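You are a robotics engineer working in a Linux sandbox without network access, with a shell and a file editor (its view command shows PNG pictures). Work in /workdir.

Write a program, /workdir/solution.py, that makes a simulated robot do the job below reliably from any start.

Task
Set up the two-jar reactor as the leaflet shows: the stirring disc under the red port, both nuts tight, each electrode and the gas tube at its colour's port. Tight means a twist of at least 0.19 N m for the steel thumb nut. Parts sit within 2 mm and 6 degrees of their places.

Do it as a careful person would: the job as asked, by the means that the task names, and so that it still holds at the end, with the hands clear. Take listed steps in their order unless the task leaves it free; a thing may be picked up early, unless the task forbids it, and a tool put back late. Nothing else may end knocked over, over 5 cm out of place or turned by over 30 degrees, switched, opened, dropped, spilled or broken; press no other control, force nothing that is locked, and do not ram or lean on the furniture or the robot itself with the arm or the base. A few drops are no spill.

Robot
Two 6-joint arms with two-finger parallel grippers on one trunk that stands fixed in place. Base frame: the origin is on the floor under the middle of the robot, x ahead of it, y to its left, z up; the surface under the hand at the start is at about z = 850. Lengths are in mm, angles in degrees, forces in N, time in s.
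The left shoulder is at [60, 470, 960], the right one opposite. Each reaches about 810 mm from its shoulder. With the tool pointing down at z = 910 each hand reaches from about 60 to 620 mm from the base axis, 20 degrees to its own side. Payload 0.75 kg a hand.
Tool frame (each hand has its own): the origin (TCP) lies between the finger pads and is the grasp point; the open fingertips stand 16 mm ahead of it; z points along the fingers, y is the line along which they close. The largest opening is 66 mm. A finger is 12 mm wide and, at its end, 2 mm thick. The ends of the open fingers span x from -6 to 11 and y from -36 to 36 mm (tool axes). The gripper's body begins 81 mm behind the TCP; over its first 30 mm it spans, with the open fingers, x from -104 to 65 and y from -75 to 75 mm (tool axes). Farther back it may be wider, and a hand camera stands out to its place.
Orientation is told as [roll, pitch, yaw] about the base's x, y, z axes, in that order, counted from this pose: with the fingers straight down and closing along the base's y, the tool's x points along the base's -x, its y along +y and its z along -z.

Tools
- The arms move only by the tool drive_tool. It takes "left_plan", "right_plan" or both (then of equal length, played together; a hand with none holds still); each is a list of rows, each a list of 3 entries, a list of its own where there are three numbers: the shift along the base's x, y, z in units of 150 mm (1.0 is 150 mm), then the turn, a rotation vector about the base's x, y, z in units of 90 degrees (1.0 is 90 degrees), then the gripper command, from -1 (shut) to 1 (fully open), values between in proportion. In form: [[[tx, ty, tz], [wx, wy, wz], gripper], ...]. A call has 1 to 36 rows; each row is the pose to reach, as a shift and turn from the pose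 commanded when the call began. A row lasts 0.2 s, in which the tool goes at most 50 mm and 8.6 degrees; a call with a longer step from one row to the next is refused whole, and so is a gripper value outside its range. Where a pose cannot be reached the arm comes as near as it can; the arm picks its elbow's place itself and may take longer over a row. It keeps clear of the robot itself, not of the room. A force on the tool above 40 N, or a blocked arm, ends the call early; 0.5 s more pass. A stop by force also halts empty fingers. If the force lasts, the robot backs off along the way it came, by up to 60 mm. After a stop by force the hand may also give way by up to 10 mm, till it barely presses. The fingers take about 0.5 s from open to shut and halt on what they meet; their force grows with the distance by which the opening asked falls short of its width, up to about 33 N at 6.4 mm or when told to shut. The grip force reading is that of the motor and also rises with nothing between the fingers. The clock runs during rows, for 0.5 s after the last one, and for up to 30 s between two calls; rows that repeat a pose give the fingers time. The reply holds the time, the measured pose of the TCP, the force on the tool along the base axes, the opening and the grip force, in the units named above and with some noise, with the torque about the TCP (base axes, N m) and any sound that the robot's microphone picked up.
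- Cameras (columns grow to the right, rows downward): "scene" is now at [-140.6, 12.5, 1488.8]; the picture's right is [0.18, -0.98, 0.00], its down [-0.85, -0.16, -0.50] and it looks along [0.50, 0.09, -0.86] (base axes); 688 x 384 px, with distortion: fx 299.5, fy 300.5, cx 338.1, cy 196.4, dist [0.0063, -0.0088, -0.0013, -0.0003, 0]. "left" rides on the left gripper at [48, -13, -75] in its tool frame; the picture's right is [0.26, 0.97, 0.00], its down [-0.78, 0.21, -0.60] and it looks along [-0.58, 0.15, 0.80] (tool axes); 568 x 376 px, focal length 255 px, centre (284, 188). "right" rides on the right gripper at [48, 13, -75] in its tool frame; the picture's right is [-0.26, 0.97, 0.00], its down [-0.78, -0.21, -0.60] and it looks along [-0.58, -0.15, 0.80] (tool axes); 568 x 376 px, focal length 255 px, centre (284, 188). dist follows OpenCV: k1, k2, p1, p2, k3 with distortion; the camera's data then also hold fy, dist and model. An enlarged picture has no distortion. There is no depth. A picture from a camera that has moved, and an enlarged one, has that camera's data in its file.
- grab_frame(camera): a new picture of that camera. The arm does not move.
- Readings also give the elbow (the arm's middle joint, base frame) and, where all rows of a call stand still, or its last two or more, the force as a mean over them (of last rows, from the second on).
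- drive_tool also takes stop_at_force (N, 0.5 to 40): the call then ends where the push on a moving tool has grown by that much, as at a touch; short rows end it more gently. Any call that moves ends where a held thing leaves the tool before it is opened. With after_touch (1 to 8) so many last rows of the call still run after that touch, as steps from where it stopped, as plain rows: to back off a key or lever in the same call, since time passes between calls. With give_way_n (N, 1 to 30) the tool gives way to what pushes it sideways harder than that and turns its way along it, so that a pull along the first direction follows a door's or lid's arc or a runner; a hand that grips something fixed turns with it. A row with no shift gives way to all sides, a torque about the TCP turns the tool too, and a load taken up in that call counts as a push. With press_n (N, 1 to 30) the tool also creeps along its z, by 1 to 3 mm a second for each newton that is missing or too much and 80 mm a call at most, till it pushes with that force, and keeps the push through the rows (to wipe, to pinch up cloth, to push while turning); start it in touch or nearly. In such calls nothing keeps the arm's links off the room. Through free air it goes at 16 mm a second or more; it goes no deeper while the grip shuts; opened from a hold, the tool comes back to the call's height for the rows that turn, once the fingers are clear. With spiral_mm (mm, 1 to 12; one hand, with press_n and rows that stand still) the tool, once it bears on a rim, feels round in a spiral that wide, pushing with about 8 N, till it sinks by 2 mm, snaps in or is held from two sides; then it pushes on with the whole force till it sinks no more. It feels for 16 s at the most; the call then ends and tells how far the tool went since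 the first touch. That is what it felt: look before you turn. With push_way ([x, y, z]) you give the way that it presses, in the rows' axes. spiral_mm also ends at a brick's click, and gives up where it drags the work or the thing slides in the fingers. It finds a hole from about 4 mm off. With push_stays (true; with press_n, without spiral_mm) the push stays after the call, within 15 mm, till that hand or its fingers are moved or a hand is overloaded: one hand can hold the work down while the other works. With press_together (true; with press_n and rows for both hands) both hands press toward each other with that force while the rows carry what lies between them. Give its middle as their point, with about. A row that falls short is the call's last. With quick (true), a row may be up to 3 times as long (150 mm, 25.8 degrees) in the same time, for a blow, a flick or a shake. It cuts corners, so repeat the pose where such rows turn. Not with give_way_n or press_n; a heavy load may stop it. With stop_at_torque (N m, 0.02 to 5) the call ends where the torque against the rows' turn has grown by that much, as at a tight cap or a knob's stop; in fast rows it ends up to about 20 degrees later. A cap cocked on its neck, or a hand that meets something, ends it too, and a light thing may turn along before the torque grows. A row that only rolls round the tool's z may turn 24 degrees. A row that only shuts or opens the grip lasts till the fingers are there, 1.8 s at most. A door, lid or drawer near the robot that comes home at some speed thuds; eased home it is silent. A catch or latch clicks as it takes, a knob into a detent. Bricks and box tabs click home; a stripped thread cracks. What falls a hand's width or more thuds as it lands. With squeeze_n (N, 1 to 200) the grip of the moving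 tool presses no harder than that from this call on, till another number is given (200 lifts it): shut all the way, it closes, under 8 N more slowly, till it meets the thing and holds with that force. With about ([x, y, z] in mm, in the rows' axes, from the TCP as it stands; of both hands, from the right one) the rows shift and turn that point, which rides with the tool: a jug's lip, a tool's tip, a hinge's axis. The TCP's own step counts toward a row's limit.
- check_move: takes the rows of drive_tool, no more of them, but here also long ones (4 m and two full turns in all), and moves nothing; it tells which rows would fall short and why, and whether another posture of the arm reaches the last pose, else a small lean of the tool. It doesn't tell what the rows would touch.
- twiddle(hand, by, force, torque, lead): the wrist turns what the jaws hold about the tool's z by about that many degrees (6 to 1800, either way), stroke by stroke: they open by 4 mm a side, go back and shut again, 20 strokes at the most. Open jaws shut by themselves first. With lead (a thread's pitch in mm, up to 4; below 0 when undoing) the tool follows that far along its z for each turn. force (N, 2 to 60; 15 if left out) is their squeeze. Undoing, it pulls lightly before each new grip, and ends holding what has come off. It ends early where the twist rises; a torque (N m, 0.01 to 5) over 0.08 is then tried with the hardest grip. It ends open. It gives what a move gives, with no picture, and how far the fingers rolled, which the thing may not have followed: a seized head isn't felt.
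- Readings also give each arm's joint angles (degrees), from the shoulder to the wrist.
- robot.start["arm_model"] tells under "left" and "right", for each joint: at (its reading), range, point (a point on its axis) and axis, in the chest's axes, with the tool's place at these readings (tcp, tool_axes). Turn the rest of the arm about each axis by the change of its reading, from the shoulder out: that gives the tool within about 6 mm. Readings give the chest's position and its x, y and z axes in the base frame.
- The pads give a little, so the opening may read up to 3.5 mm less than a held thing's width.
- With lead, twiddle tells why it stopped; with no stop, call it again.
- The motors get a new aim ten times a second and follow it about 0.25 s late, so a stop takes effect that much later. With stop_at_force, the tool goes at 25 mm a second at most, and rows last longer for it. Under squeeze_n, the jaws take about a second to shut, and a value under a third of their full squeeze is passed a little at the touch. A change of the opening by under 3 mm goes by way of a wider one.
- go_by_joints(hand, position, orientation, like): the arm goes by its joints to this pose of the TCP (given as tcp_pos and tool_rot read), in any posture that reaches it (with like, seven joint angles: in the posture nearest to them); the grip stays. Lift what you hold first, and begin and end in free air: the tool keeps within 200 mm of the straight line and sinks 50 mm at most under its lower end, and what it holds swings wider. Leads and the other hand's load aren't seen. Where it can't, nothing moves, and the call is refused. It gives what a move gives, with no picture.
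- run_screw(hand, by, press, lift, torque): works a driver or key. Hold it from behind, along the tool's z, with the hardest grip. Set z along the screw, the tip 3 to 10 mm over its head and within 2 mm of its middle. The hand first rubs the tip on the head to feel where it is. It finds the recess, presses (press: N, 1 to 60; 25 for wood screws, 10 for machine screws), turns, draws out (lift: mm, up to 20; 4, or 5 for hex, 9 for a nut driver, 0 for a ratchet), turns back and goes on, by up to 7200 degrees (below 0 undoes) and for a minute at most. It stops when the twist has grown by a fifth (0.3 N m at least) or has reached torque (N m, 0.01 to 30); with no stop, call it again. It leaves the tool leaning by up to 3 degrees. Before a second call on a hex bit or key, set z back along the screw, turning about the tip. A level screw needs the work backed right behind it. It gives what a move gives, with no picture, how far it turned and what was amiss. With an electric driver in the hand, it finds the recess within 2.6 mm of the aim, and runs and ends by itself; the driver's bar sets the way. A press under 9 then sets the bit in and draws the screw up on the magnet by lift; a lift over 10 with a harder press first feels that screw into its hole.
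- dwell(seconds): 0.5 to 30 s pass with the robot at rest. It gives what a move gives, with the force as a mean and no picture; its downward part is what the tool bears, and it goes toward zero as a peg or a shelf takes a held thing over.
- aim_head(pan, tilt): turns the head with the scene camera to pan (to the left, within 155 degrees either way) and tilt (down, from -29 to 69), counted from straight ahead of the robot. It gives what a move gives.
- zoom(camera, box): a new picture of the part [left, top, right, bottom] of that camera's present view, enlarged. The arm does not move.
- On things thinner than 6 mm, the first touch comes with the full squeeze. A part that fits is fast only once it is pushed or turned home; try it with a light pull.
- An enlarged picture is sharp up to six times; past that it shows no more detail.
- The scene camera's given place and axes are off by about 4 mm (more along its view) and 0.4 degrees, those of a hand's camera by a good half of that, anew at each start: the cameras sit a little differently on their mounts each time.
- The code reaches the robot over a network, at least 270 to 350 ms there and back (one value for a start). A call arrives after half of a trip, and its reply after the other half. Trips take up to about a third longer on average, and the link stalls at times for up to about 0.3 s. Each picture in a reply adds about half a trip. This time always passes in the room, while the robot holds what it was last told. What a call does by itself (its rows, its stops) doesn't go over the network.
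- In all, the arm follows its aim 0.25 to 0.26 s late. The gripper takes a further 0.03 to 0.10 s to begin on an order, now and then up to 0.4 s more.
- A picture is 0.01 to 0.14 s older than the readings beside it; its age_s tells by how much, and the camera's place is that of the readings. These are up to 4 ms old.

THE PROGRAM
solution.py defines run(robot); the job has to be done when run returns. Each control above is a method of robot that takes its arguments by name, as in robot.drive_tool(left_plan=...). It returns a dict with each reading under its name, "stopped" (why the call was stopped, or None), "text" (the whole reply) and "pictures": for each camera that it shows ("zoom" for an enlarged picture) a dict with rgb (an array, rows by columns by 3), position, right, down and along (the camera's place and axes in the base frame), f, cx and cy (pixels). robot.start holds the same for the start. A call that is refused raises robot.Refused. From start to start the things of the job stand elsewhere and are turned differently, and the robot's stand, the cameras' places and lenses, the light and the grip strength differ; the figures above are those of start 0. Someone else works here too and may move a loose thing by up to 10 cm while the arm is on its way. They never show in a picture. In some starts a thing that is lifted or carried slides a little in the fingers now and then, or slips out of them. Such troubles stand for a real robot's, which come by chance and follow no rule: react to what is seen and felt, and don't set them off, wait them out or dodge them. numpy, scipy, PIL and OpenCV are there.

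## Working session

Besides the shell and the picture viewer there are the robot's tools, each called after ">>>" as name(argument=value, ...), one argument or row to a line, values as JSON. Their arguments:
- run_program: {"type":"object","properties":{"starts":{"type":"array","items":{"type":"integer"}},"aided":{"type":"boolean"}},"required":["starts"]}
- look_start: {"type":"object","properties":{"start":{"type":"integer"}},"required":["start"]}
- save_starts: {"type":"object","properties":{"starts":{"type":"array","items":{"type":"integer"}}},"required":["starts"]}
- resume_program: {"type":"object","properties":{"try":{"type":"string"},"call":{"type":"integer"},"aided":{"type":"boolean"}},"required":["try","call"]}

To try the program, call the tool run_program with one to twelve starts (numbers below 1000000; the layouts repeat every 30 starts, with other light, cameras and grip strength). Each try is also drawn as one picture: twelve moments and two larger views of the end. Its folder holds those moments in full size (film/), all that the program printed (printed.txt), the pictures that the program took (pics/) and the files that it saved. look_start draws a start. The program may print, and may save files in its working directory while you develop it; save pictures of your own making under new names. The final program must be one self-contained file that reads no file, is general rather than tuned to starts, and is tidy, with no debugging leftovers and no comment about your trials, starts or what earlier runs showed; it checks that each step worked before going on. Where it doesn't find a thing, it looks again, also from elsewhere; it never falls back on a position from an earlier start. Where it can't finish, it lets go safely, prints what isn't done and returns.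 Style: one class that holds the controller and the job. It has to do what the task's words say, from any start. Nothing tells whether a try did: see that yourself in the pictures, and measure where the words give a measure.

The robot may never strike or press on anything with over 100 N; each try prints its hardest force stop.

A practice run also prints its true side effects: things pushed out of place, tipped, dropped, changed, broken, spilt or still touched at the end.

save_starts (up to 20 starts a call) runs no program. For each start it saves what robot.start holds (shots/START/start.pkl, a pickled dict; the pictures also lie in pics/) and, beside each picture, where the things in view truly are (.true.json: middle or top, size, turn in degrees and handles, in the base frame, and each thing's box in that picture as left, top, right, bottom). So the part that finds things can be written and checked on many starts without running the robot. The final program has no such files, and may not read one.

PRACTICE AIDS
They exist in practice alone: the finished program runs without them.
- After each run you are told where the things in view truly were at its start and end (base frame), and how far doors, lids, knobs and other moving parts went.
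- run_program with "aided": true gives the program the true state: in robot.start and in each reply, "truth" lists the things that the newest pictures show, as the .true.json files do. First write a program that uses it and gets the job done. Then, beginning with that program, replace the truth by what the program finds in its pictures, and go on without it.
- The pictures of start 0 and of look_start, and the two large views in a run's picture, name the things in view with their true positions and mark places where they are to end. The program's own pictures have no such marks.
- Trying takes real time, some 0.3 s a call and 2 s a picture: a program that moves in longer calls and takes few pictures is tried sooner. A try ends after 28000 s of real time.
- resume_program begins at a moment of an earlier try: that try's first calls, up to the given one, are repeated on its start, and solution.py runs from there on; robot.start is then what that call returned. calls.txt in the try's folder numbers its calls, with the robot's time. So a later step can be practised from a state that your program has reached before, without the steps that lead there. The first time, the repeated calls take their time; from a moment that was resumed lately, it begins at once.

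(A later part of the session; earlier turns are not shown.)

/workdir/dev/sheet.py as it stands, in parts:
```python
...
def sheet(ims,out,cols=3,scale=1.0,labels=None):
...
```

```bash
cd /workdir && cat src/c_vision.py src/d_robot.py
```

```text
# ---------------------------------------------------------------- fitting outlines to pictures

def view_of(picture, pose):
    """A picture with its lens, its camera's pose and what hides things in it."""
    return Record(rgb=picture['rgb'], focal=picture['f'], pose=pose, covers=[], maps={},
                  centre=np.array([picture['cx'], picture['cy']]))


def told_pose(picture):
    return framed(np.c_[picture['right'], picture['down'], picture['along']], picture['position'])


def project(view, points):
    local = (points - view.pose[:3, 3]) @ view.pose[:3, :3]
    return view.centre + view.focal * local[..., :2] / np.maximum(local[..., 2:], 1)


def in_frame(view, pixels, border=3):
    return ((pixels > border) & (pixels < np.array(view.rgb.shape[1::-1]) - border)).all(-1)


def edge_field(rgb, blur):
    """Squared colour gradient as a vector of twice its angle, so that its sign doesn't count."""
    smooth = cv2.GaussianBlur(np.sqrt(rgb.astype(np.float32) + 8), (0, 0), blur)
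    gx, gy = (cv2.Scharr(smooth, cv2.CV_32F, k, 1 - k, scale=1 / 32) for k in (1, 0))
    add = np.ones((1, 3), np.float32)
    return np.dstack([cv2.transform(gx * gx - gy * gy, add), cv2.transform(2 * gx * gy, add)])


def edges(view, blur):
    """The view's edge field in units of its grain."""
    if blur not in view.maps:
        field = edge_field(view.rgb, blur)
        view.maps[blur] = field / (6 * np.median(norm(field[::3, ::3], axis=2)) + 1e-4 / blur ** 2)
    return view.maps[blur]


def softened(field):
    """An edge field in which all clear edges count alike."""
    return field / (np.hypot(field[..., :1], field[..., 1:]) + 2)


def doubled(normals):
    x, y = normals[..., 0], normals[..., 1]
    return np.stack([x * x - y * y, 2 * x * y], -1)


def sample(image, pixels, method=cv2.INTER_LINEAR):
    pixels = pixels.astype(np.float32)
    return cv2.remap(image, pixels[..., 0], pixels[..., 1], method)


def contour(view, bodies, others=()):
    """Points and tangents of the bodies' outlines that show in the view."""
    eye = view.pose[:3, 3]
    points, tangents = [], []
    for b in bodies:
        p, t = outline(b.solids, point(inv(b.pose), *eye))
        points.append(carry(b.pose, p))
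        tangents.append(t @ b.pose[:3, :3].T)
    points, tangents = np.vstack(points), np.vstack(tangents)
    shown = in_frame(view, project(view, points))
    shown[shown] = ~hidden([*bodies, *others, *view.covers], eye, points[shown])
    return points[shown], tangents[shown]


def pixel_normals(view, points, tangents):
    pixels = project(view, points)
    along = unit(project(view, points + .01 * tangents) - pixels)
    return pixels, along[..., ::-1] * [-1, 1]


def edge_peaks(view, pixels, normals, reach, blur):
    """Offsets and strengths of the edges that cross the normals within reach."""
    steps = np.arange(-reach, reach + .1, .5)
    field = sample(edges(view, blur), pixels[:, None] + steps[:, None] * normals[:, None],
                   cv2.INTER_CUBIC)
    across = (field * doubled(normals)[:, None]).sum(2)
    before, at, after = across[:, :-2], across[:, 1:-1], across[:, 2:]
    peak = (at > before) & (at >= after) & (at > .75 * norm(field[:, 1:-1], axis=2))
    offset = steps[1:-1] + .25 * (before - after) / np.minimum(before - 2 * at + after, -1e-9)
    at = np.where(peak, at, 0)
    return np.where(peak, offset, 0), at / (at + 1.5) * (1 + .15 * np.log1p(at ** .5))


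def best_slide(view, pixels, normals, reach, blur):
    """The shift of an outline, within reach pixels, that lays it best on the view's edges."""
    field = np.pad(softened(edges(view, blur)), ((reach, reach), (reach, reach), (0, 0)))
    planes = np.ascontiguousarray(field.transpose(2, 0, 1))
    size = 2 * reach + 1
    votes = np.zeros((size, size), np.float32)
    for (u, v), (a, b) in zip(np.round(pixels).astype(int), doubled(normals).astype(np.float32)):
        votes += a * planes[0, v:v + size, u:u + size] + b * planes[1, v:v + size, u:u + size]
    v, u = np.unravel_index(votes.argmax(), votes.shape)
    return votes[v, u] / max(len(pixels), 1), np.array([u - reach, v - reach])


def pixel_slopes(view, points, normals, pivot):
    """How far each pixel moves along its normal when the points shift and turn about pivot."""
    local = (points - view.pose[:3, 3]) @ view.pose[:3, :3]
    ray = np.c_[normals, -(normals * local[:, :2]).sum(1) / local[:, 2]] * view.focal / local[:, 2:]
    ray = ray @ view.pose[:3, :3].T
    return np.c_[ray, np.cross(points - pivot, ray)]


def motion(step, pivot):
    return nudged(shift(*pivot), step) @ shift(*-pivot)


def moved(bodies, T):
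    return [body(b.name, b.solids, T @ b.pose, b.clear) for b in bodies]


def rough_step(view, bodies, pivot, cov, others=()):
    """Searches the view widely for the bodies, as far as cov allows them to be off."""
    points, tangents = contour(view, bodies, others)
    if len(points) < 8:
        return np.zeros(6)
    keep = slice(None, None, 1 + len(points) // 500)
    points, tangents = points[keep], tangents[keep]
    middle = points.mean(0)
    slide = pixel_slopes(view, np.array([middle, middle]), np.eye(2), pivot)
    slide_cov = slide @ cov @ slide.T + 1e-3 * np.eye(2)
    gain = cov @ slide.T @ inv(slide_cov)
    reach = int(np.clip(3 * np.diag(slide_cov).max() ** .5, 2, 60))

    # What a slide in the picture can't make up for is tried in steps along its two chief ways.
    pixels, normals = pixel_normals(view, points, tangents)
    slopes = pixel_slopes(view, points, normals, pivot)
    root = np.linalg.cholesky(cov - gain @ slide @ cov + 1e-9 * cov)
    sizes, ways = np.linalg.svd(slopes @ root / len(points) ** .5, full_matrices=False)[1:]
    counts = np.minimum(np.round(sizes[:2] * .9), 3).astype(int)
    best = (-np.inf, None)
    for i in range(-counts[0], counts[0] + 1):
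        for j in range(-counts[1], counts[1] + 1):
            step = root @ (2.2 * np.array([i, j]) / (counts + .5) @ ways[:2])
            T = motion(step, pivot)
            pixels, normals = pixel_normals(view, carry(T, points), tangents @ T[:3, :3].T)
            shown = in_frame(view, pixels)
            score, offset = best_slide(view, pixels[shown], normals[shown], reach, 1.2)
            if score * shown.mean() > best[0]:
                best = (score * shown.mean(), step + gain @ offset)
    return best[1]


FINE = ((4, 1.), (2.5, 1.), (1.5, .7))
COARSE = ((8, 1.2), (6, 1.2)) + FINE


def fit(views, bodies, pivot, cov, others=(), step=np.zeros(6), rounds=FINE):
    """The rigid step about pivot that lays the bodies' outlines on the views' edges.

    cov tells how far off the bodies may be. The result holds the step, its covariance, the share
    of the outline that lies on an edge, and the number of outline points in view.
    """
    prior = inv(cov)
    for reach, blur in rounds:
        T = motion(step, pivot)
        found = []
        for view in views:
            points, tangents = contour(view, moved(bodies, T), others)
            if len(points):
                pixels, normals = pixel_normals(view, points, tangents)
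                found.append((view, carry(inv(T), points), pixels, normals,
                              *edge_peaks(view, pixels, normals, reach + 1, blur)))
        for width in reach * np.array([.7, .5, .35]):
            T = motion(step, pivot)
            weight, pull, matched, count = prior.copy(), -prior @ step, 0., 0
            for view, points, pixels, normals, offsets, strengths in found:
                points = carry(T, points)
                misses = offsets - ((project(view, points) - pixels) * normals).sum(1)[:, None]
                trust = strengths / (1 + (misses / width) ** 2) ** 2
                pick = np.arange(len(points)), trust.argmax(1)
                slopes = pixel_slopes(view, points, normals, pivot + step[:3])
                weighted = slopes.T * trust[pick] / (4 * width) ** 2
                weight += weighted @ slopes
                pull += weighted @ misses[pick]
                near = abs(misses[pick]) < max(1, view.focal / 700)
                matched += np.minimum(strengths[pick], 1) @ near
                count += len(points)
            step = step + np.linalg.solve(weight, pull)
    return Record(step=step, cov=inv(weight), score=matched / max(count, 1), count=count)


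def search(views, bodies, pivot, cov, others=()):
    """Like fit, for bodies that may be many pixels off in the first view."""
    step = rough_step(views[0], bodies, pivot, cov, others)
    return fit(views, bodies, pivot, cov, others, step, COARSE)


def board_place(view, bodies, shades):
    """Where the work frame's origin lies in the base frame, by a view of the scene camera."""
    spots = np.stack(np.meshgrid(np.arange(150, 620, 5.), np.arange(-300, 400, 5.), MAT_HEIGHT),
                     -1).reshape(-1, 3)
    field = softened(edges(view, 1.2))
    votes = np.zeros(len(spots))
    tiles = np.unique(spots // 120, axis=0, return_inverse=True)[1].ravel()
    for tile in np.unique(tiles):
        here = spots[tiles == tile]
        T = shift(*here.mean(0))
        points, tangents = (a[::3] for a in contour(view, moved(bodies, T), moved(shades, T)))
        if len(points):
            normals = doubled(pixel_normals(view, points, tangents)[1])
            pixels = project(view, points + (here - here.mean(0))[:, None])
            votes[tiles == tile] = (sample(field, pixels) * normals).sum((1, 2))
    origin = spots[votes.argmax()]
    T = shift(*origin)
    found = fit([view], moved(bodies, T), origin, spread((5, 5, 3), .4), moved(shades, T))
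    return origin + found.step[:3], found.score


# ---------------------------------------------------------------- the robot at work

class Reactor:
    """Drives the two arms through the steps of the leaflet."""

    def __init__(self, robot):
        self.robot = robot
        self.reply = robot.start
        self.arms = [self.new_arm(name) for name in SIDES]
        self.board = body('board', BOARD)
        self.stand = body('stand', STAND)
        self.shades = [body('rack', RACK_SHADE), body('leaflet', LEAFLET, LEAFLET_POSE)]
        self.ground = np.full(CELLS, TABLE, np.float32)
        self.mapped = None, None
        self.loose = []
        self.placed = []
        self.note(robot.start)
        for arm in self.arms:
            picture = robot.start['pictures'][arm.name]
            arm.told_mount = inv(shift(*arm.shoulder) @ arm.read) @ told_pose(picture)

    def new_arm(self, name):
        start = self.robot.start
        shoulder = np.add(start['chest position'], start['arm_model'][name]['point'][1])
        return Record(name=name, side=SIDES[name], shoulder=shoulder, base=None, read=None,
                      errors=np.zeros(39), cov=np.diag(ERROR_SIZES ** 2), seen_at=np.zeros(6),
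                      mount=camera_mount(SIDES[name]), tip=np.eye(4), opening=WIDEST,
                      width=WIDEST, force=np.zeros(3), held=None, parked=False)

    # ------------------------------------------------------------ readings and the arms' model

    def note(self, reply):
        self.reply = reply
        for arm in self.arms:
            turn = Rotation.from_euler('xyz', reply[arm.name + '_tool_rot'], degrees=True)
            place = reply[arm.name + '_tcp_pos'] - arm.shoulder
            arm.read = framed(turn.as_matrix() @ DOWN[:3, :3], place)
            arm.width = reply[arm.name + '_grip_width']
            arm.force = np.array(reply[arm.name + '_wrist_force'])
        return reply

    def tool(self, arm, joints=None):
        """Where the tool truly is in the work frame, now or at these joint readings."""
        joints = inverse(arm.read) if joints is None else joints
        return arm.base @ forward(joints, arm.errors)[0] @ arm.tip

    def rough_joints(self, arm, tools):
        return inverse(inv(arm.base @ shift(*arm.errors[SHIFTS][:3])) @ tools) - arm.errors[OFFSETS]

    def joints_for(self, arm, tool):
        """The joint readings at which the tool truly has this pose."""
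        joints = self.rough_joints(arm, tool)
        goal = inv(arm.base) @ tool @ inv(arm.tip)
        scale = np.array([1, 1, 1, 200, 200, 200])
        for _ in range(6):
            pose, slopes = forward(joints, arm.errors)
            J = slopes[:, OFFSETS] * scale[:, None]
            joints = joints + np.linalg.solve(J.T @ J + 30 * np.eye(6),
                                              J.T @ (gap(goal, pose) * scale))
        return joints

    def reading_for(self, arm, tool):
        return forward(self.joints_for(arm, tool))[0]

    # ------------------------------------------------------------ moving

    def send(self, arm, path, rest=0, **options):
        """Drives through poses as the arm reads them; tells why it was stopped, if it was."""
        path = list(path) + [path[-1]] * rest
        while path:
            rows = []
            for pose in path[:36]:
                step = gap(pose, arm.read)
                if rows and norm(step[3:]) > 120 * DEG:
                    break
                rows.append([list(step[:3] / 150), list(step[3:] / (90 * DEG)),
                             2 * arm.opening / WIDEST - 1])
            del path[:len(rows)]
            self.note(self.robot.drive_tool(**{arm.name + '_plan': rows}, **options))
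            if self.reply['stopped']:
                return self.reply['stopped']
            if path:
                path = stepped(straight(arm.read, path[0]), 40) + path[1:]
        return None

    def glide(self, arm, goal, pace=25, **options):
        """Moves the tool straight to goal, by pace mm a row at the most."""
        path = stepped(straight(arm.read, self.reading_for(arm, goal)), pace)
        return self.send(arm, path, **options)

    def settle(self, arm, goal, across=1., along=1.5, tries=5, pace=12):
        """Glides to goal again and again, till friction has left the tool near enough to it."""
        for _ in range(tries):
            miss = gap(goal, self.tool(arm))
            if norm(miss[:2]) < across and abs(miss[Z]) < along and norm(miss[3:]) < 1.5 * DEG:
                return True
            if self.glide(arm, goal, pace):
                break
        return False

    def grip(self, arm, opening, **options):
        arm.opening = float(np.clip(opening, 0, WIDEST))
        self.send(arm, [arm.read], 1, **options)

    def terrain(self, without=None):
        things = [b for b in [*self.loose, *self.placed] if b is not without]
        key = [b.pose.round(1).tolist() for b in things]
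        if key != self.mapped[0]:
            self.mapped = key, widened(piled(self.ground, things))
        return self.mapped[1]

    def strain(self, arm, tools):
        """How ill the arm takes these tool poses: 0 at ease, infinite out of reach."""
        joints = self.rough_joints(arm, tools)
        low, high = JOINT_RANGE
        spare = np.minimum(joints - low, high - joints) / DEG
        spare[..., 2] -= np.maximum(-arm.errors[2], 0) / DEG
        cost = (np.maximum(1 - spare / [20, 15, 25, 90, 30, 40], 0) ** 2) @ [9, 9, 12, 9, 12, 9]
        return np.where(spare.min(-1) < 0, np.inf, cost)

    def posture_cost(self, arm, tools, opening, terrain):
        """Strain and lack of room at each of these tool poses."""
        cost = self.strain(arm, tools)
        possible = np.isfinite(cost)
        points, wish = hand_points(opening)
        room = clearance(terrain, carry(tools[possible], points), .6 * (wish - 4))
        share = np.minimum(room / wish, 1).min(-1, initial=1)
        cost[possible] += np.where(share < .3, np.inf, 80 * (1 - share) ** 2)
        return cost

    def raised(self, arm, tool, height):
        """The pose lifted to a height, and drawn in as far as the arm's reach demands."""
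        tool = shift(z=max(height - tool[Z, 3], 0)) @ tool
        wrist = point(tool, z=-LINKS[5, Z]) - arm.base[:3, 3]
        excess = norm(wrist[:2]) - max(580 ** 2 - wrist[Z] ** 2, 0) ** .5
        return shift(*-max(excess, 0) * unit(wrist[:2])) @ tool

    def travel(self, arm, goal, pace=40):
        """Takes the tool to goal over everything that stands in the way."""
        if arm.parked:
            for other in self.arms:
                if other is not arm:
                    self.park(other)
        arm.parked = False
        terrain = self.terrain()
        points = hand_points(max(arm.opening, arm.width))[0]
        if arm.held:
            points = np.r_[points, carry(arm.held.pose, skin(arm.held.solids, 8))]

        def room(tools):
            spots = carry(np.array(tools), points)
            return sum(clearance(terrain, spots, below).min() for below in (0, 8, 20))

        start = self.tool(arm)
        wanted = min(room([start]), room([goal]))
        best = None
        for height in np.arange(min(start[Z, 3], goal[Z, 3]), 340, 25):
            stops = [start, self.raised(arm, start, height), self.raised(arm, goal, height), goal]
            joints = [inverse(arm.read)] + [self.joints_for(arm, stop) for stop in stops[1:]]
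            swing = np.linspace(*joints[1:3], 3 + int(abs(joints[2] - joints[1]).max() / .06))
            tools = [self.tool(arm, q) for q in swing]
            way = norm(np.diff([t[:3, 3] for t in tools], axis=0), axis=1).sum()
            lack = (3 * MARGINS[-1] if way > 60 else wanted) - room(tools)
            if best is None or lack < best[0]:
                best = lack, joints
            if lack <= 0:
                break
        first, second, third, last = best[1]
        readings = [forward(q)[0] for q in best[1]]
        path = (stepped(straight(arm.read, readings[1]), pace, 0)
                + stepped(lambda t: forward(second + t * (third - second))[0], pace)
                + stepped(straight(readings[2], readings[3]), pace * .7, 0))
        return self.send(arm, path)

    def park(self, arm):
        """Takes the hand up and out to its own side."""
        if not arm.parked:
            self.travel(arm, arm.base @ shift(270, 30 * arm.side, 210) @ DOWN)
            arm.parked = True

    # ------------------------------------------------------------ looking

    def picture(self, arm, points=None):
        """A view of the hand's camera; with points, enlarged to the part that holds them."""
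        if points is None:
            picture = self.robot.grab_frame(camera=arm.name)['pictures'][arm.name]
            arm.read = shift(*-arm.shoulder) @ told_pose(picture) @ inv(arm.told_mount)
        else:
            whole = view_of(self.robot.start['pictures'][arm.name], self.tool(arm) @ arm.mount)
            size = np.array(whole.rgb.shape[1::-1])
            pixels = np.clip(project(whole, points), 0, size)
            half = size * np.clip(((np.ptp(pixels, axis=0) + 14) / size).max(), 1 / 6, 1) / 2
            middle = np.clip((pixels.min(0) + pixels.max(0)) / 2, half, size - half)
            box = np.clip(np.r_[middle - half, middle + half], 0, np.r_[size, size])
            picture = self.robot.zoom(camera=arm.name, box=box.tolist())['pictures']['zoom']
        return self.aimed(arm, view_of(picture, None))

    def aimed(self, arm, view):
        """The view with its pose and its covers set from where the hand now is."""
        tool = self.tool(arm)
        view.pose = tool @ arm.mount
        view.covers = [body('fingers', finger_covers(arm.width), tool)]
        return view

    def landmarks(self):
        return [self.board, self.stand] + [b for b in self.placed if b.name == 'lid']

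    def things(self, *without):
        every = [self.board, self.stand, *self.shades, *self.loose, *self.placed]
        return [b for b in every if not any(b is w for w in without)]

    def look(self, arm):
        """Takes a picture and calibrates the arm by the board and the stand in it."""
        view = self.picture(arm)
        joints = inverse(arm.read)
        keep = np.ones(39)
        keep[REMAINDER] = np.exp(-norm(joints - arm.seen_at) / .5)
        arm.errors = arm.errors * keep
        arm.cov = arm.cov * np.outer(keep, keep) + np.diag((1 - keep ** 2) * ERROR_SIZES ** 2)
        arm.seen_at = joints

        view = self.aimed(arm, view)
        pose, slopes = forward(joints, arm.errors)
        pose = arm.base @ pose
        expected = slopes @ arm.cov @ slopes.T
        marks = self.landmarks()
        others = self.things(*marks) + (moved([arm.held], self.tool(arm)) if arm.held else [])
        find = search if np.trace(expected[3:, 3:]) > (.6 * DEG) ** 2 else fit
        found = find([view], marks, pose[:3, 3], expected, others)
        view.found = found
        if found.count > 40 and found.score > .45:
            seen = inv(arm.base) @ inv(motion(found.step, pose[:3, 3])) @ pose
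            before = arm.errors
            for _ in range(3):
                pose, slopes = forward(joints, arm.errors)
                gain = arm.cov @ slopes.T @ inv(slopes @ arm.cov @ slopes.T)
                arm.errors = before + gain @ (gap(seen, pose) + slopes @ (arm.errors - before))
            gained = np.eye(39) - gain @ slopes
            arm.cov = gained @ arm.cov @ gained.T + gain @ found.cov @ gain.T
        return self.aimed(arm, view)

    def find_fingers(self, arm, views):
        """Learns from views with the fingers open where the fingertips lie from the camera."""
        nominal = camera_mount(arm.side)
        views = [Record(**{**vars(view), 'pose': nominal, 'covers': []}) for view in views]
        fingers = [body('fingers', finger_edges(arm.width))]
        found = search(views, fingers, nominal[:3, 3], spread(2.2, .15))
        arm.tip = motion(found.step, nominal[:3, 3])
        arm.mount = inv(arm.tip) @ nominal
        return found

    def vantage(self, arm, target, distance, like=DOWN):
        """A free tool pose, turned much like like, that points at target from that far."""
        yaws, tilts = np.meshgrid(np.arange(-180, 180, 15) * DEG, np.arange(-40, 61, 10) * DEG)
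        turns = np.r_[[framed(like[:3, :3], (0, 0, 0))],
                      spin(Z, yaws.ravel()) @ spin(Y, -tilts.ravel()) @ DOWN]
        unlike = Rotation.from_matrix(turns[:, :3, :3] @ like[:3, :3].T).magnitude() / DEG
        terrain, things = self.terrain(), self.things()
        options = []
        for farther in (0, 30, 70):
            tools = shift(*target) @ turns @ shift(z=-distance - farther)
            cost = self.posture_cost(arm, shift(z=-8) @ tools, WIDEST, terrain)
            cost += unlike / 4 + (lean(turns @ DOWN) / 15) ** 2 + farther / 8
            options += [(c, tool) for c, tool in zip(cost, tools) if np.isfinite(c)]
        options.sort(key=lambda option: option[0])
        for _, tool in options[:150]:
            eye = (tool @ arm.mount)[:3, 3]
            if not hidden(things, eye, np.array([target + 22 * unit(eye - target)]))[0]:
                return tool
        return None

    def find_stand(self):
        """Sets the work frame from the scene camera, with the hands out of its way."""
        for arm in self.arms:
            arm.base = shift(*arm.shoulder - [350, 0, MAT_HEIGHT])
            self.glide(arm, self.raised(arm, self.tool(arm), 300), 40)
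            self.park(arm)
        height, width = self.robot.start['pictures']['scene']['rgb'].shape[:2]
        picture = self.robot.zoom(camera='scene', box=[0, 0, width, height])['pictures']['zoom']
        view = view_of(picture, told_pose(picture))
        origin, score = board_place(view, [self.board, self.stand], self.shades)
        for arm in self.arms:
            arm.base = shift(*arm.shoulder - origin)
        bases = [body('base', [tube(105, -110, -50), tube(70, -50, 60)], arm.base)
                 for arm in self.arms]
        self.ground = piled(self.ground, [self.board, self.stand, self.shades[1], *bases])
        self.mapped = None, None
        return origin, score
```

```bash
cd /workdir && cat src/e_handling.py solution.py dev/wrap.py dev/fake.py dev/rv.py dev/ov.py dev/dims.py dev/mk.py dev/lay.py; ls runs
```

```text
    # ------------------------------------------------------------ picking

    def plan(self, thing, seat, depth, arms=None):
        """The easiest way to take a thing and to lower it by depth into its seat."""
        g = GRIPS[thing.name]
        turns = spin(Z, np.arange(0, 360, 180 if thing.name in LONG_PARTS else 15) * DEG)
        opening = min(g.width + 10, WIDEST)
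        terrain = self.terrain(without=thing)
        rise = self.rise(thing)
        best = None
        for arm in arms or self.arms:
            for tilt in np.arange(-g.lean, g.lean + 1, 10):
                hold = grasp(thing.name, tilt * DEG)
                picks, places = thing.pose @ turns @ hold, seat @ turns @ hold
                taking = (self.posture_cost(arm, picks, opening, terrain)
                          + self.strain(arm, shift(z=rise) @ picks) / 2)
                giving = (self.posture_cost(arm, places, opening - 2, terrain)
                          + self.strain(arm, shift(z=depth + 12) @ places))
                cost = taking[:, None] + giving + (tilt / 15) ** 2
                if thing.name == 'lid':
                    cost[0, 1] = cost[1, 0] = np.inf
                i, j = np.unravel_index(cost.argmin(), cost.shape)
                if np.isfinite(cost[i, j]) and (best is None or cost[i, j] < best.cost):
                    best = Record(arm=arm, cost=cost[i, j], hold=hold, turn=turns[i], tilt=tilt,
                                  seat=seat @ turns[j], opening=opening)
        return best

    def rise(self, thing):
        """How far a thing has to be lifted to be free of what it stands in."""
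        foot = extent(thing)[:, Z].min()
        return RACK_TOP + 10 - foot if thing.name in (*PORTS, 'bridge') else 30

    def examine(self, arm, thing, like):
        """Looks at a thing from close by and corrects its pose; tells whether it is there."""
        centre = middle(thing)
        centre[Z] = extent(thing)[:, Z].max() - 8
        arm.opening = WIDEST
        self.travel(arm, self.vantage(arm, centre, 70 if thing.name != 'lid' else 110, like))
        self.look(arm)
        view = self.picture(arm, extent(thing))
        cov = spread((3, 3, .6), (.6, .6, 2)) if not hasattr(thing, 'cov') else thing.cov
        found = search([view], [thing], centre, cov, self.things(thing))
        thing.pose = motion(found.step, centre) @ thing.pose
        self.trace('examine', view, [thing], found)
        return found.score > .4

    def pick(self, thing, way):
        """Grips the thing and lifts it free; tells whether it is held."""
        arm, g = way.arm, GRIPS[thing.name]
        goal = thing.pose @ way.turn @ way.hold
        tips = point(goal, PAD_MIDDLE, 0, FINGER_TIP)[Z]
        over = extent(thing)[:, Z].max() - tips + 5
        arm.opening = way.opening
        self.travel(arm, shift(z=over + 8) @ goal)
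        self.settle(arm, shift(z=over) @ goal, 1.5, 4)
        self.glide(arm, shift(z=3) @ goal, 8)
        self.settle(arm, goal, 1.2, 1.)
        self.grip(arm, 0)
        self.trace('grip', gap(self.tool(arm), goal), arm.width)
        if not g.width - 5 < arm.width < g.width + 2:
            self.grip(arm, way.opening)
            self.glide(arm, shift(z=over + 10) @ goal)
            return False
        held = inv(self.tool(arm)) @ thing.pose @ way.turn
        held[Y, 3] -= point(held, z=g.floor + g.depth)[Y]
        arm.held = part(thing.name, held)
        self.loose = [b for b in self.loose if b is not thing]
        self.glide(arm, shift(z=self.rise(thing)) @ goal, 10)
        return True

    # ------------------------------------------------------------ placing

    def measure_held(self, arm, view):
        """Corrects the pose of the held part in the hand; tells whether it was seen there."""
        tool = self.tool(arm)
        thing, = moved([arm.held], tool)
        pivot = point(tool, PAD_MIDDLE, 0, 10)
        cov = turned_spread(spread((1.5, .4, 1.5), (1, 3, .7)), tool)
        found = search([view], [thing], pivot, cov, self.things())
        thing.pose = motion(found.step, pivot) @ thing.pose
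        self.trace('held', view, [thing], found)
        arm.held.pose = inv(tool) @ thing.pose
        return found.score > .4

    def line_up(self, arm, seat, depth, host):
        """Brings the held part just over its seat; gives the seat as this hand sees it."""
        self.travel(arm, shift(z=depth + 14) @ seat @ inv(arm.held.pose), 30)
        self.look(arm)
        mouth = point(seat, z=depth)
        around = mouth + np.array([[-22, -22, 0], [22, 22, 0], [22, -22, 0], [-22, 22, 0]])
        view = self.picture(arm, np.r_[carry(self.tool(arm), extent(arm.held)), around])
        self.measure_held(arm, view)
        others = self.things(host) + moved([arm.held], self.tool(arm))
        found = fit([view], [host], mouth, spread((.6, .6, .3), .15), others)
        self.trace('host', view, moved([host], motion(found.step, mouth)), found)
        return motion(found.step, mouth) @ seat

    def downward(self, arm):
        """The true way down, in the axes of the readings."""
        lower = self.reading_for(arm, shift(z=-5) @ self.tool(arm))
        return unit(lower[:3, 3] - arm.read[:3, 3]).tolist()

    def miss(self, arm, seat):
        """How far the held part is from its seat."""
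        return gap(self.tool(arm) @ arm.held.pose, seat)

    def insert(self, arm, seat, depth):
        goal = seat @ inv(arm.held.pose)
        self.settle(arm, shift(z=depth + 7) @ goal, 1, 3, 2)
        self.settle(arm, shift(z=depth + 2) @ goal, .6, 1.5, 4)
        self.trace('over', self.miss(arm, seat), arm.force)
        self.send(arm, [arm.read] * 2, press_n=6, spiral_mm=4, push_way=self.downward(arm))
        self.trace('spiral', self.miss(arm, seat), arm.force, self.reply['stopped'])
        for _ in range(3):
            if self.miss(arm, seat)[Z] < 1:
                break
            self.glide(arm, shift(z=-2) @ goal, 5, stop_at_force=12)
            self.trace('down', self.miss(arm, seat), arm.force, self.reply['stopped'])
        return self.miss(arm, seat)[Z] < 1.5

    def release(self, arm):
        """Opens the fingers and lifts them off the part; gives the part as it was left."""
        thing, = moved([arm.held], self.tool(arm))
        self.grip(arm, GRIPS[thing.name].width + 8)
        arm.held = None
        tool = self.tool(arm)
        over = extent(thing)[:, Z].max() - point(tool, PAD_MIDDLE, 0, FINGER_TIP)[Z]
        self.glide(arm, shift(z=max(over, 0) + 15) @ tool, 10)
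        return thing

    def trace(self, *items):
        pass
import sys
sys.path.insert(0,'/workdir/dev')
from wrap import *
COVER=body('cover',[block((-100,-400,0),(130,400,135))],clear=True)
def run(robot):
    s=Dev(robot);o,sc=s.find_stand();s.trace('origin',o,sc)
    for arm in s.arms:
        views=[];k=arm.side
        for x,y,yaw in((0,50,0),(-50,170,0),(-50,380,0),(45,420,0),(140,380,0),(130,170,0),(15,200,0),(70,60,-60)):
            s.loose=[COVER]
            s.travel(arm,s.vantage(arm,np.array([x,y*k,0.]),200,spin(Z,yaw*k*DEG)@DOWN));s.loose=[];views.append(s.look(arm))
            if len(views) in(3,8): s.trace('fingers',s.find_fingers(arm,views[-3:]))
    T=[t for t in s.robot.truth.values() if t['name']=='jar stand'][0];org=np.r_[T['centre'][:2],856]
    s.loose=s.true_parts(org);s.org=org;s.trace('loose',*[(b.name,fmt(b.pose[:3,3])) for b in s.loose]);s.checkpoint()
    steps=[('jar',shift(0,-WELL_Y,FLOOR),12),('jar',shift(0,WELL_Y,FLOOR),12),('collar',shift(0,-WELL_Y,75),7),('collar',shift(0,WELL_Y,75),7)]
    for name,seat,depth in steps:
        th=min([b for b in s.loose if b.name==name],key=lambda b:norm(b.pose[:3,3]))
        way=s.plan(th,seat,depth);arm=way.arm;s.trace('plan',name,arm.name,way.tilt,way.cost)
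        s.examine(arm,th,th.pose@way.turn@way.hold)
        if not s.pick(th,way): s.trace('no grip');return
        st=s.line_up(arm,way.seat,depth,s.stand)
        ok=s.insert(arm,st,depth);s.placed.append(s.release(arm));s.look(arm)
        s.trace('truth',[(t['name'],fmt(np.array(t['centre'])-org),t['tilt']) for t in s.robot.now if NAMES.get(t['name'])==name]);s.checkpoint()
        if not ok: break
    print(s.robot.n,'calls',s.robot.pics,'pics cpu',time.process_time())
import sys,pickle,time,os
sys.path.insert(0,'/workdir/dev')
from job import *
import job
np.set_printoptions(precision=1,suppress=True,linewidth=250,floatmode='fixed')
NAMES={'cell jar':'jar','stirring disc':'disc','sealing collar':'collar','cell lid':'lid','steel thumb nut':'nut','bushing':'bushing','working electrode':'red','reference electrode':'green','counter electrode':'yellow','gas tube':'blue','salt bridge':'bridge'}
class Proxy:
    def __init__(s,robot): s.r=robot;s.start=robot.start;s.Refused=robot.Refused;s.n=0;s.truth={};s.f=open('calls.log','w');s.t=0;s.pics=0;s.keep(robot.start)
    def keep(s,r):
        s.now=r.get('truth') or []
        if isinstance(s.now,dict): s.now=s.now.get('things',[])
        for t in s.now: s.truth[(t['name'],tuple(np.round(np.array(t['centre'])/1)))]=t
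    def __getattr__(s,k):
        def call(**kw):
            s.n+=1;r=getattr(s.r,k)(**kw);s.keep(r);s.t=r.get('time_s',s.t);s.pics+=bool(r.get('pictures'))
            print(s.n,s.t,k,{a:(len(b) if 'plan' in a else b) for a,b in kw.items()},r['stopped'],'|',' / '.join(l for l in r['text'].split('\n') if not l.startswith(('left_','right_','chest','head','time_s')))[:600],file=s.f,flush=True)
            return r
        return call
def fmt(x):
    if isinstance(x,np.ndarray):
        if x.shape==(6,): x=x*[1,1,1,57.3,57.3,57.3]
        if x.shape==(4,4): x=np.r_[x[:3,3],Rotation.from_matrix(x[:3,:3]).as_euler('xyz',degrees=True)]
        return '['+' '.join('%.1f'%v for v in x.ravel())+']'
    if isinstance(x,Record) and hasattr(x,'score'): return 'sc %.2f n %d %s'%(x.score,x.count,fmt(x.step))
    if isinstance(x,float): return '%.2f'%x
    return str(x)
def overlay(view,bodies,others=()):
    img=view.rgb.copy()
    for u in project(view,contour(view,bodies,others)[0]): cv2.circle(img,(int(u[0]*16),int(u[1]*16)),12,(255,0,255),-1,cv2.LINE_AA,4)
    return img
class Dev(Reactor):
    def __init__(s,robot,state=None):
        s.log=open('log.txt','w');os.makedirs('ov',exist_ok=True);s.views=[]
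        if state is None: super().__init__(Proxy(robot))
        else:
            s.robot=Proxy(robot);d=pickle.load(open(state,'rb'));s.robot.n=d.pop('n');s.robot.start=d.pop('start');s.__dict__.update(d)
    def checkpoint(s):
        d={k:v for k,v in s.__dict__.items() if k not in('robot','log','views')};d['mapped']=(None,None);d['n']=s.robot.n;d['start']=s.robot.start
        pickle.dump(d,open('ck%d.pkl'%s.robot.n,'wb'));s.trace('checkpoint')
    def trace(s,tag,*items):
        items=list(items)
        if items and hasattr(items[0],'rgb'):
            v,b=items[:2];items=items[2:];cv2.imwrite('ov/%03d_%s.jpg'%(s.robot.n,tag),overlay(v,b)[...,::-1],[1,90])
            s.views.append(dict(n=s.robot.n,tag=tag,pose=v.pose,focal=v.focal,centre=v.centre,covers=v.covers,bodies=[(x.name,x.pose) for x in b]));pickle.dump(s.views,open('views.pkl','wb'))
        print(s.robot.n,'%.0fs'%s.robot.t,tag,*map(fmt,items),file=s.log,flush=True)
    def look(s,arm):
        v=super().look(arm);s.trace('look',v,s.landmarks(),arm.name[0],v.found);return v
    def true_parts(s,origin):
        out=[]
        for t in s.robot.truth.values():
            if t['name'] in NAMES:
                n=NAMES[t['name']];c=np.array(t['centre'])-origin;h=skin(SHAPES[n],8)[:,2].max()
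                T=shift(c[0],c[1],t['foot_top_z'][0]-856 if not t['tilt'] else c[2]-h/2)@spin(Z,(t['yaw']+90)*DEG if n in LONG_PARTS else 0)
                if not any(b.name==n and norm(b.pose[:2,3]-T[:2,3])<6 for b in out): out.append(part(n,T))
        return out
from wrap import *
from lay import layout,stand
class FakeRobot:
    Refused=Exception
    def __init__(s,i): s.start=pickle.load(open(f'/workdir/shots/{i}/start.pkl','rb'))
class Fake(Reactor):
    def __init__(s,i):
        super().__init__(FakeRobot(i));L=layout(i);s.org=np.r_[stand(L),856];s.worst=[];s.rows=0
        s.robot.truth={k:t for k,t in enumerate(L)};s.loose=Dev.true_parts(s,s.org)
        for n,y in(('green',-175),('yellow',-235),('blue',-295),('red',-355),('bridge',0)):
            if not any(b.name==n for b in s.loose): s.loose.append(part(n,shift(37,-265,15) if n=='bridge' else shift(95,y,7 if n=='blue' else 5)))
        for arm in s.arms: arm.base=shift(*arm.shoulder-s.org);arm.read=shift(270,30*arm.side,210)@DOWN;arm.parked=True
        bases=[body('base',[tube(105,-110,-50),tube(70,-50,60)],arm.base) for arm in s.arms]
        s.ground=piled(s.ground,[s.board,s.stand,s.shades[1],*bases])
    def send(s,arm,path,rest=0,**o):
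        if len(path)>1:
            pts=hand_points(arm.opening)[0];s.worst.append(clearance(s.terrain(),carry(arm.base@np.array(path),pts)).min())
        s.rows+=len(path);arm.read=path[-1];arm.width=arm.opening
from wrap import *
import glob
def views(run):
    d=sorted(glob.glob('/workdir/runs/%s*'%run))[0];out={};files=sorted(f for f in glob.glob(d+'/pics/*.png') if '/000_' not in f);ns=[int(l.split()[0]) for l in open(d+'/calls.log') if l.split()[2] in('zoom','grab_frame')]
    for v in pickle.load(open(d+'/views.pkl','rb')):
        f=[b for a,b in zip(ns,files) if a==v['n']]
        if f: out[v['n'] if v['n'] not in out else (v['n'],v['tag'])]=Record(rgb=cv2.imread(f[0])[...,::-1].copy(),maps={},**v)
    return out
def tri(obs):
    A=np.zeros((3,3));b=np.zeros(3)
    for v,uv in obs:
        d=unit(v.pose[:3,:3]@np.r_[(np.array(uv)-v.centre)/v.focal,1]);M=np.eye(3)-np.outer(d,d);A+=M;b+=M@v.pose[:3,3]
    return np.linalg.solve(A,b)
import sys,glob,os,cv2
from sheet import sheet
run=sorted(glob.glob('/workdir/runs/%s*'%sys.argv[1]))[0];fs=[]
if os.path.exists('/workdir/pics/m.png'): os.remove('/workdir/pics/m.png')
for a in sys.argv[2].split(','): fs+=sorted(glob.glob(run+'/'+a[1:]+'*.png' if a[0]=='/' else run+'/ov/*'+a+'*'))
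sheet([cv2.imread(f)[...,::-1] for f in fs],'/workdir/pics/m.png',int(sys.argv[3]) if len(sys.argv)>3 else 3,float(sys.argv[4]) if len(sys.argv)>4 else 1,[os.path.basename(f)[:-4] for f in fs])
from rv import *
def dims(items,build,par,free=None,reaches=(5,4,3,2,1.5,1.5),prior=1.):
    """items: [view, pose, cov, others]; build(par)->solids; every item's pose is refitted"""
    free=free or list(par);nf=len(free)
    for it in items: it.append(np.zeros(6))
    for reach in reaches:
        H=np.eye(nf)/prior**2;b=np.zeros(nf);S=build(Record(**par));sc=[]
        for it in items:
            v,T0,cov,oth,step=it;piv=point(T0,z=skin(S,8)[:,2].max()/2);cl=getattr(build,'clear',False)
            f=fit([v],[body('b',S,T0,cl)],piv,cov,oth,step,((reach,1.),));it[4]=step=f.step;T=motion(step,piv)@T0;sc.append(f.score)
            eye=point(inv(T),*v.pose[:3,3]);P,Tg=outline(S,eye);Pw=carry(T,P);k=in_frame(v,project(v,Pw))&~hidden([body('b',S,T,cl),*oth,*v.covers],v.pose[:3,3],Pw)
            if k.sum()<5: continue
            uv,n=pixel_normals(v,Pw[k],Tg[k]@T[:3,:3].T);rr=reach*max(1,v.focal/600);off,w=edge_peaks(v,uv,n,np.ceil(rr+1),1.);s=w/(1+(off/rr*2)**2)**2;j=np.arange(len(s)),s.argmax(1);s=s[j]/(2*rr)**2;r=off[j];Jm=[]
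            for name in free:
                for e in(1e-4,-1e-4):
                    P2=outline(build(Record(**{**par,name:par[name]+e})),eye)[0]
                    if len(P2)==len(P): break
                Jm.append(((project(v,carry(T,P2[k]))-uv)*n).sum(1)/e if len(P2)==len(P) else 0*r)
            Jm=np.c_[np.array(Jm).T,pixel_slopes(v,Pw[k],n,piv)];h=Jm.T@(Jm*s[:,None]);g=Jm.T@(s*r)
            K=h[:nf,nf:]@inv(h[nf:,nf:]+inv(cov));H+=h[:nf,:nf]-K@h[nf:,:nf];b+=g[:nf]-K@(g[nf:]-inv(cov)@step)
        for name,d in zip(free,np.linalg.solve(H,b)): par[name]+=d
    print({k:'%.2f~%.2f'%(par[k],e) for k,e in zip(free,np.diag(inv(H))**.5)},'score %.2f'%np.mean(sc))
    S=build(Record(**par));return [overlay(it[0],[body('b',S,motion(it[4],point(it[1],z=skin(S,8)[:,2].max()/2))@it[1],getattr(build,'clear',False))],it[3]) for it in items]
import glob,sys
open('/workdir/dev/job.py','w').write(''.join(open(f).read() for f in sorted(glob.glob('/workdir/src/*.py'))))
import json,glob,numpy as np
def layout(i):
    T={}
    for f in sorted(glob.glob(f'/workdir/shots/{i}/pics/*.true.json')):
        for t in json.load(open(f))['things']: T[(t['name'],tuple(t['centre']))]=t
    return list(T.values())
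def stand(L):
    for n,o in (('set-up board',(20,0)),('salt bridge',(37,-265)),('reference electrode',(95,-175)),('working electrode',(95,-355)),('counter electrode',(95,-235))):
        b=[t for t in L if t['name']==n]
        if b: return np.array(b[0]['centre'][:2])-o
if __name__=='__main__':
  for i in range(20):
    L=layout(i);s=stand(L)
    if s is None: print(i,'?');continue
    dl=lambda p:int(np.hypot(p[0]-60,p[1]-470));dr=lambda p:int(np.hypot(p[0]-60,p[1]+470))
    g=lambda n:''.join('(%d,%d)'%tuple(np.array(t['centre'][:2])-s) for t in L if n in t['name'])
    print(i,s.astype(int),'L>Rwell',dl(s+[0,-52]),'R>green',dr(s+[14,59]),'nuts',dl(s+[0,98]),dr(s+[0,-98]),'|nut',g('nut'),'|bush',g('bush'),'|jar',g('jar'),'|col',g('collar'),'|d',g('disc'),'|lid',g('lid'))
002_start0
003_start0
004_start0
005_start0
006_start0
006_start1
006_start9
007_start0
008_start0
008_start1
008_start9
009_start0
010_start0
010_start1
```

```bash
cd /workdir && ls runs/010_start0 runs/010_start0/ov runs/010_start0/film | head -120; cat runs/010_start0/log.txt | cut -c1-220
```

```text
runs/010_start0:
calls.log
calls.txt
ck109.pkl
ck38.pkl
ck64.pkl
ck87.pkl
film
film.png
log.txt
ov
pics
printed.txt
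solution.py
views.pkl

runs/010_start0/film:
00_0s.png
01_18s.png
02_31s.png
03_54s.png
04_66s.png
05_84s.png
06_96s.png
07_116s.png
08_132s.png
09_169s.png
10_189s.png
11_235s.png

runs/010_start0/ov:
007_look.jpg
009_look.jpg
011_look.jpg
013_look.jpg
015_look.jpg
017_look.jpg
019_look.jpg
021_look.jpg
024_look.jpg
026_look.jpg
028_look.jpg
030_look.jpg
032_look.jpg
034_look.jpg
036_look.jpg
038_look.jpg
041_look.jpg
042_examine.jpg
054_look.jpg
055_held.jpg
055_host.jpg
064_look.jpg
066_look.jpg
067_examine.jpg
075_look.jpg
076_held.jpg
076_host.jpg
087_look.jpg
089_look.jpg
090_examine.jpg
098_look.jpg
099_held.jpg
099_host.jpg
109_look.jpg
111_look.jpg
112_examine.jpg
5 11s origin [286.8 12.1 859.6] 0.72
7 18s look l sc 0.76 n 927 [1.4 -3.8 -6.7 0.8 -1.1 -3.4]
9 23s look l sc 0.81 n 596 [-1.0 -0.3 -1.0 -0.0 0.0 0.1]
11 26s look l sc 0.68 n 96 [0.9 0.1 -0.2 0.1 -0.0 0.0]
11 26s fingers sc 0.93 n 270 [-1.1 -1.6 3.6 0.0 0.0 0.1]
13 29s look l sc 0.59 n 63 [0.3 -0.3 0.1 -0.0 -0.0 0.0]
15 31s look l sc 0.50 n 20 [-0.4 0.0 0.0 0.0 0.0 0.0]
17 34s look l sc 0.59 n 86 [0.2 0.1 0.3 0.0 -0.0 -0.0]
19 37s look l sc 0.77 n 388 [-0.8 0.0 -0.5 0.0 0.1 -0.1]
21 41s look l sc 0.83 n 671 [-1.0 -0.6 -0.5 0.3 0.2 -0.0]
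21 41s fingers sc 0.90 n 270 [-1.1 -1.6 3.5 0.0 0.0 0.1]
24 50s look r sc 0.71 n 1096 [1.6 -4.4 -5.4 -1.1 -0.9 -0.1]
26 54s look r sc 0.68 n 666 [-0.2 0.3 0.5 -0.2 -0.0 0.1]
28 57s look r sc 0.75 n 139 [0.5 1.1 -0.1 -0.0 -0.0 -0.0]
28 57s fingers sc 0.92 n 270 [0.0 0.7 -1.6 -0.0 0.0 0.0]
30 60s look r sc 0.73 n 155 [-0.3 0.9 0.2 0.0 -0.0 -0.0]
32 62s look r sc 1.00 n 31 [0.3 0.1 0.0 -0.0 -0.0 -0.0]
34 65s look r sc 0.79 n 109 [0.3 0.0 0.0 -0.0 0.0 0.0]
36 68s look r sc 0.68 n 565 [0.0 0.3 0.3 -0.0 0.0 -0.0]
38 72s look r sc 0.80 n 669 [-0.6 0.5 0.0 -0.2 0.1 -0.0]
38 72s fingers sc 0.92 n 270 [0.0 0.7 -1.6 -0.0 -0.0 0.0]
38 72s loose ('jar', '[-28.0 277.0 0.0]') ('collar', '[57.0 463.0 -6.0]') ('jar', '[56.0 161.0 0.0]') ('collar', '[101.0 369.0 0.0]') ('disc', '[38.0 320.0 0.0]') ('lid', '[-42.0 -265.0 0.0]') ('bushing', '[44.0 216.0 0.
38 72s checkpoint
38 72s plan jar left 10 0.48
41 81s look l sc 0.88 n 221 [0.7 -0.5 -0.2 -0.0 -0.0 0.1]
42 81s examine sc 0.44 n 278 [1.7 0.1 -0.1 0.0 -0.0 0.0]
51 94s grip [-0.9 1.5 -1.6 0.4 0.3 0.1] 55.90
54 102s look l sc 0.61 n 701 [0.6 -0.3 0.3 -0.0 -0.1 0.0]
55 102s held sc 0.37 n 278 [0.0 0.5 -0.7 -0.2 -0.0 -0.0]
55 102s host sc 0.39 n 394 [0.1 -0.2 0.1 -0.0 -0.0 -0.0]
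60 110s over [-0.4 0.6 14.2 0.3 0.0 0.2] [-2.6 5.2 -1.2]
61 116s spiral [0.6 -1.8 0.6 0.2 -0.0 -0.3] [0.5 -0.1 1.0] stopped in row 2 (left hand): it sank and bears again, or is held from two sides; the commanded pose is now the measured one
64 120s look l sc 0.60 n 803 [0.2 0.0 0.2 -0.0 -0.0 0.0]
64 120s truth [('cell jar', '[-28.0 277.0 35.0]', 0), ('cell jar', '[0.0 -52.0 49.0]', 0)]
64 120s checkpoint
64 120s plan jar left 0 0.00
66 124s look l sc 0.90 n 132 [-0.4 -0.4 0.1 -0.1 0.1 -0.0]
67 124s examine sc 0.38 n 278 [-0.2 1.0 -0.1 0.1 -0.2 0.0]
72 133s grip [0.2 0.1 -0.1 0.2 0.1 0.1] 56.00
75 141s look l sc 0.62 n 572 [1.0 -0.7 0.2 0.1 -0.0 -0.1]
76 141s held sc 0.32 n 278 [-0.0 0.2 0.0 -1.2 1.5 0.0]
76 141s host sc 0.50 n 369 [-0.1 0.0 0.1 0.0 0.0 -0.0]
80 148s over [0.4 -0.7 15.0 -0.2 -0.1 -0.1] [-0.1 -1.2 0.1]
81 156s spiral [-0.6 -0.5 1.6 -0.8 -0.7 0.2] [0.9 -2.3 0.6] stopped in row 2 (left hand): it sank and bears again, or is held from two sides; the commanded pose is now the measured one
82 157s down [-0.7 -0.6 1.5 -0.6 -0.5 0.1] [-1.1 1.5 2.0] None
83 158s down [-0.5 -1.1 1.4 -0.2 -0.1 -0.2] [-1.5 3.0 4.0] None
84 159s down [-0.3 -0.9 1.2 -0.2 -0.0 -0.2] [-2.8 4.2 10.8] None
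87 163s look l sc 0.65 n 577 [0.2 -0.0 0.0 0.0 -0.0 -0.0]
87 163s truth [('cell jar', '[0.0 52.0 49.0]', 0), ('cell jar', '[0.0 -52.0 49.0]', 0)]
87 163s checkpoint
87 163s plan collar left 10 0.79
89 169s look l sc 0.66 n 27 [0.3 -0.4 -0.2 -0.0 0.0 -0.0]
90 169s examine sc 0.76 n 233 [-1.7 -0.3 0.1 0.1 -0.1 -0.0]
95 177s grip [-0.3 -0.9 -1.6 0.1 -0.1 -0.0] 56.40
98 186s look l sc 0.71 n 551 [-0.2 -0.0 -0.0 0.0 -0.0 0.0]
99 186s held sc 0.59 n 220 [0.2 0.1 -0.1 -0.2 -0.4 0.0]
99 186s host sc 0.52 n 182 [0.1 -0.2 0.0 -0.0 0.0 0.0]
102 191s over [-0.1 0.7 9.8 0.4 0.1 0.1] [-0.4 1.2 -0.1]
103 209s spiral [-2.2 2.8 2.6 -1.2 -0.6 0.3] [2.3 -4.9 6.2] None
104 211s down [-2.2 2.5 2.5 -0.0 -0.1 0.1] [0.1 0.9 5.1] None
105 212s down [-0.4 0.1 1.2 -0.1 -0.3 -0.2] [-1.2 1.6 9.3] None
106 213s down [-0.2 -0.4 0.8 -0.1 0.2 -0.3] [-3.0 4.0 11.5] None
109 217s look l sc 0.65 n 755 [0.1 0.1 -0.0 0.0 -0.0 0.0]
109 217s truth [('sealing collar', '[57.0 463.0 1.0]', 0), ('sealing collar', '[0.0 -52.0 84.0]', 0)]
109 217s checkpoint
109 217s plan collar left -20 6.78
111 225s look l sc 0.96 n 24 [-0.1 -0.6 0.3 0.0 0.0 -0.0]
112 225s examine sc 0.07 n 252 [-3.7 -4.8 0.0 0.0 0.0 -0.0]
117 232s grip [-0.4 -0.5 -2.8 -0.0 -0.1 -0.3] 0.00
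119 235s no grip
```

View /workdir/start0/pics/000_scene.png

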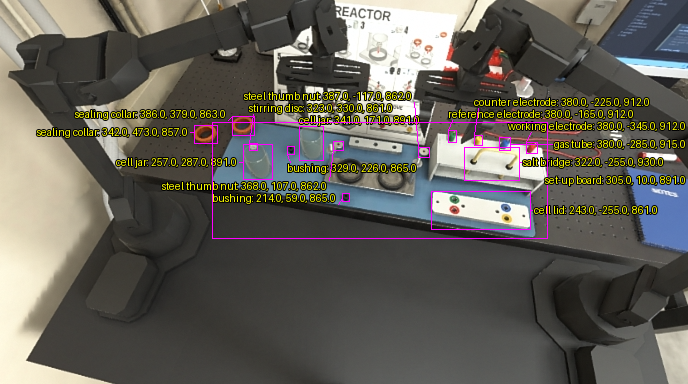

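```bash
cd /workdir && ls runs/010_start0/pics | head -50 | tr '\n' ' '; cat dev/sheet.py; cd dev; python3 - <<'E'
import glob,cv2,os
from sheet import sheet
fs=sorted(f for f in glob.glob('/workdir/runs/010_start0/pics/*.png') if '/000_' not in f)[:17]
if os.path.exists('/workdir/pics/m.png'): os.remove('/workdir/pics/m.png')
sheet([cv2.resize(cv2.imread(f)[...,::-1],(568,376)) for f in fs[:9]],'/workdir/pics/m.png',3,1,[os.path.basename(f)[:-4] for f in fs])
E
```

```text
000_left.json 000_left.png 000_right.json 000_right.png 000_scene.json 000_scene.png 007_zoom.json 007_zoom.png 010_left.json 010_left.png 012_left.json 012_left.png 015_left.json 015_left.png 017_left.json 017_left.png 020_left.json 020_left.png 022_left.json 022_left.png 025_left.json 025_left.png 027_left.json 027_left.png 031_right.json 031_right.png 034_right.json 034_right.png 036_right.json 036_right.png 039_right.json 039_right.png 041_right.json 041_right.png 044_right.json 044_right.png 046_right.json 046_right.png 049_right.json 049_right.png 053_left.json 053_left.png 054_zoom.json 054_zoom.png 070_left.json 070_left.png 071_zoom.json 071_zoom.png 082_left.json 082_left.png import sys,pickle,numpy as np,cv2
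def sheet(ims,out,cols=3,scale=1.0,labels=None):
    ims=[cv2.resize(m,None,fx=scale,fy=scale,interpolation=cv2.INTER_AREA) if scale!=1 else m.copy() for m in ims]
    h=max(m.shape[0] for m in ims);w=max(m.shape[1] for m in ims);rows=(len(ims)+cols-1)//cols
    W=np.zeros((rows*h,cols*w,3),np.uint8)
    for i,m in enumerate(ims):
        m=np.ascontiguousarray(m)
        if labels: cv2.putText(m,str(labels[i]),(3,13),cv2.FONT_HERSHEY_SIMPLEX,0.45,(255,255,0),1,cv2.LINE_AA)
        W[i//cols*h:i//cols*h+m.shape[0],i%cols*w:i%cols*w+m.shape[1]]=m
    cv2.imwrite(out,W[...,::-1])
if __name__=='__main__':
    import glob
    run=sorted(glob.glob('/workdir/runs/%s*'%sys.argv[1]))[0]
    P=pickle.load(open(run+'/data.pkl','rb'))['pics']
    idx=eval(sys.argv[2]) if len(sys.argv)>2 else range(len(P))
    cols=int(sys.argv[3]) if len(sys.argv)>3 else 3
    sc=float(sys.argv[4]) if len(sys.argv)>4 else 1
    gam=float(sys.argv[5]) if len(sys.argv)>5 else 1
    sheet([(255*(P[i]['rgb']/255.)**gam).astype(np.uint8) for i in idx],'/workdir/pics/m.png',cols,sc,[f"{i} {P[i]['tag']}" for i in idx])
```

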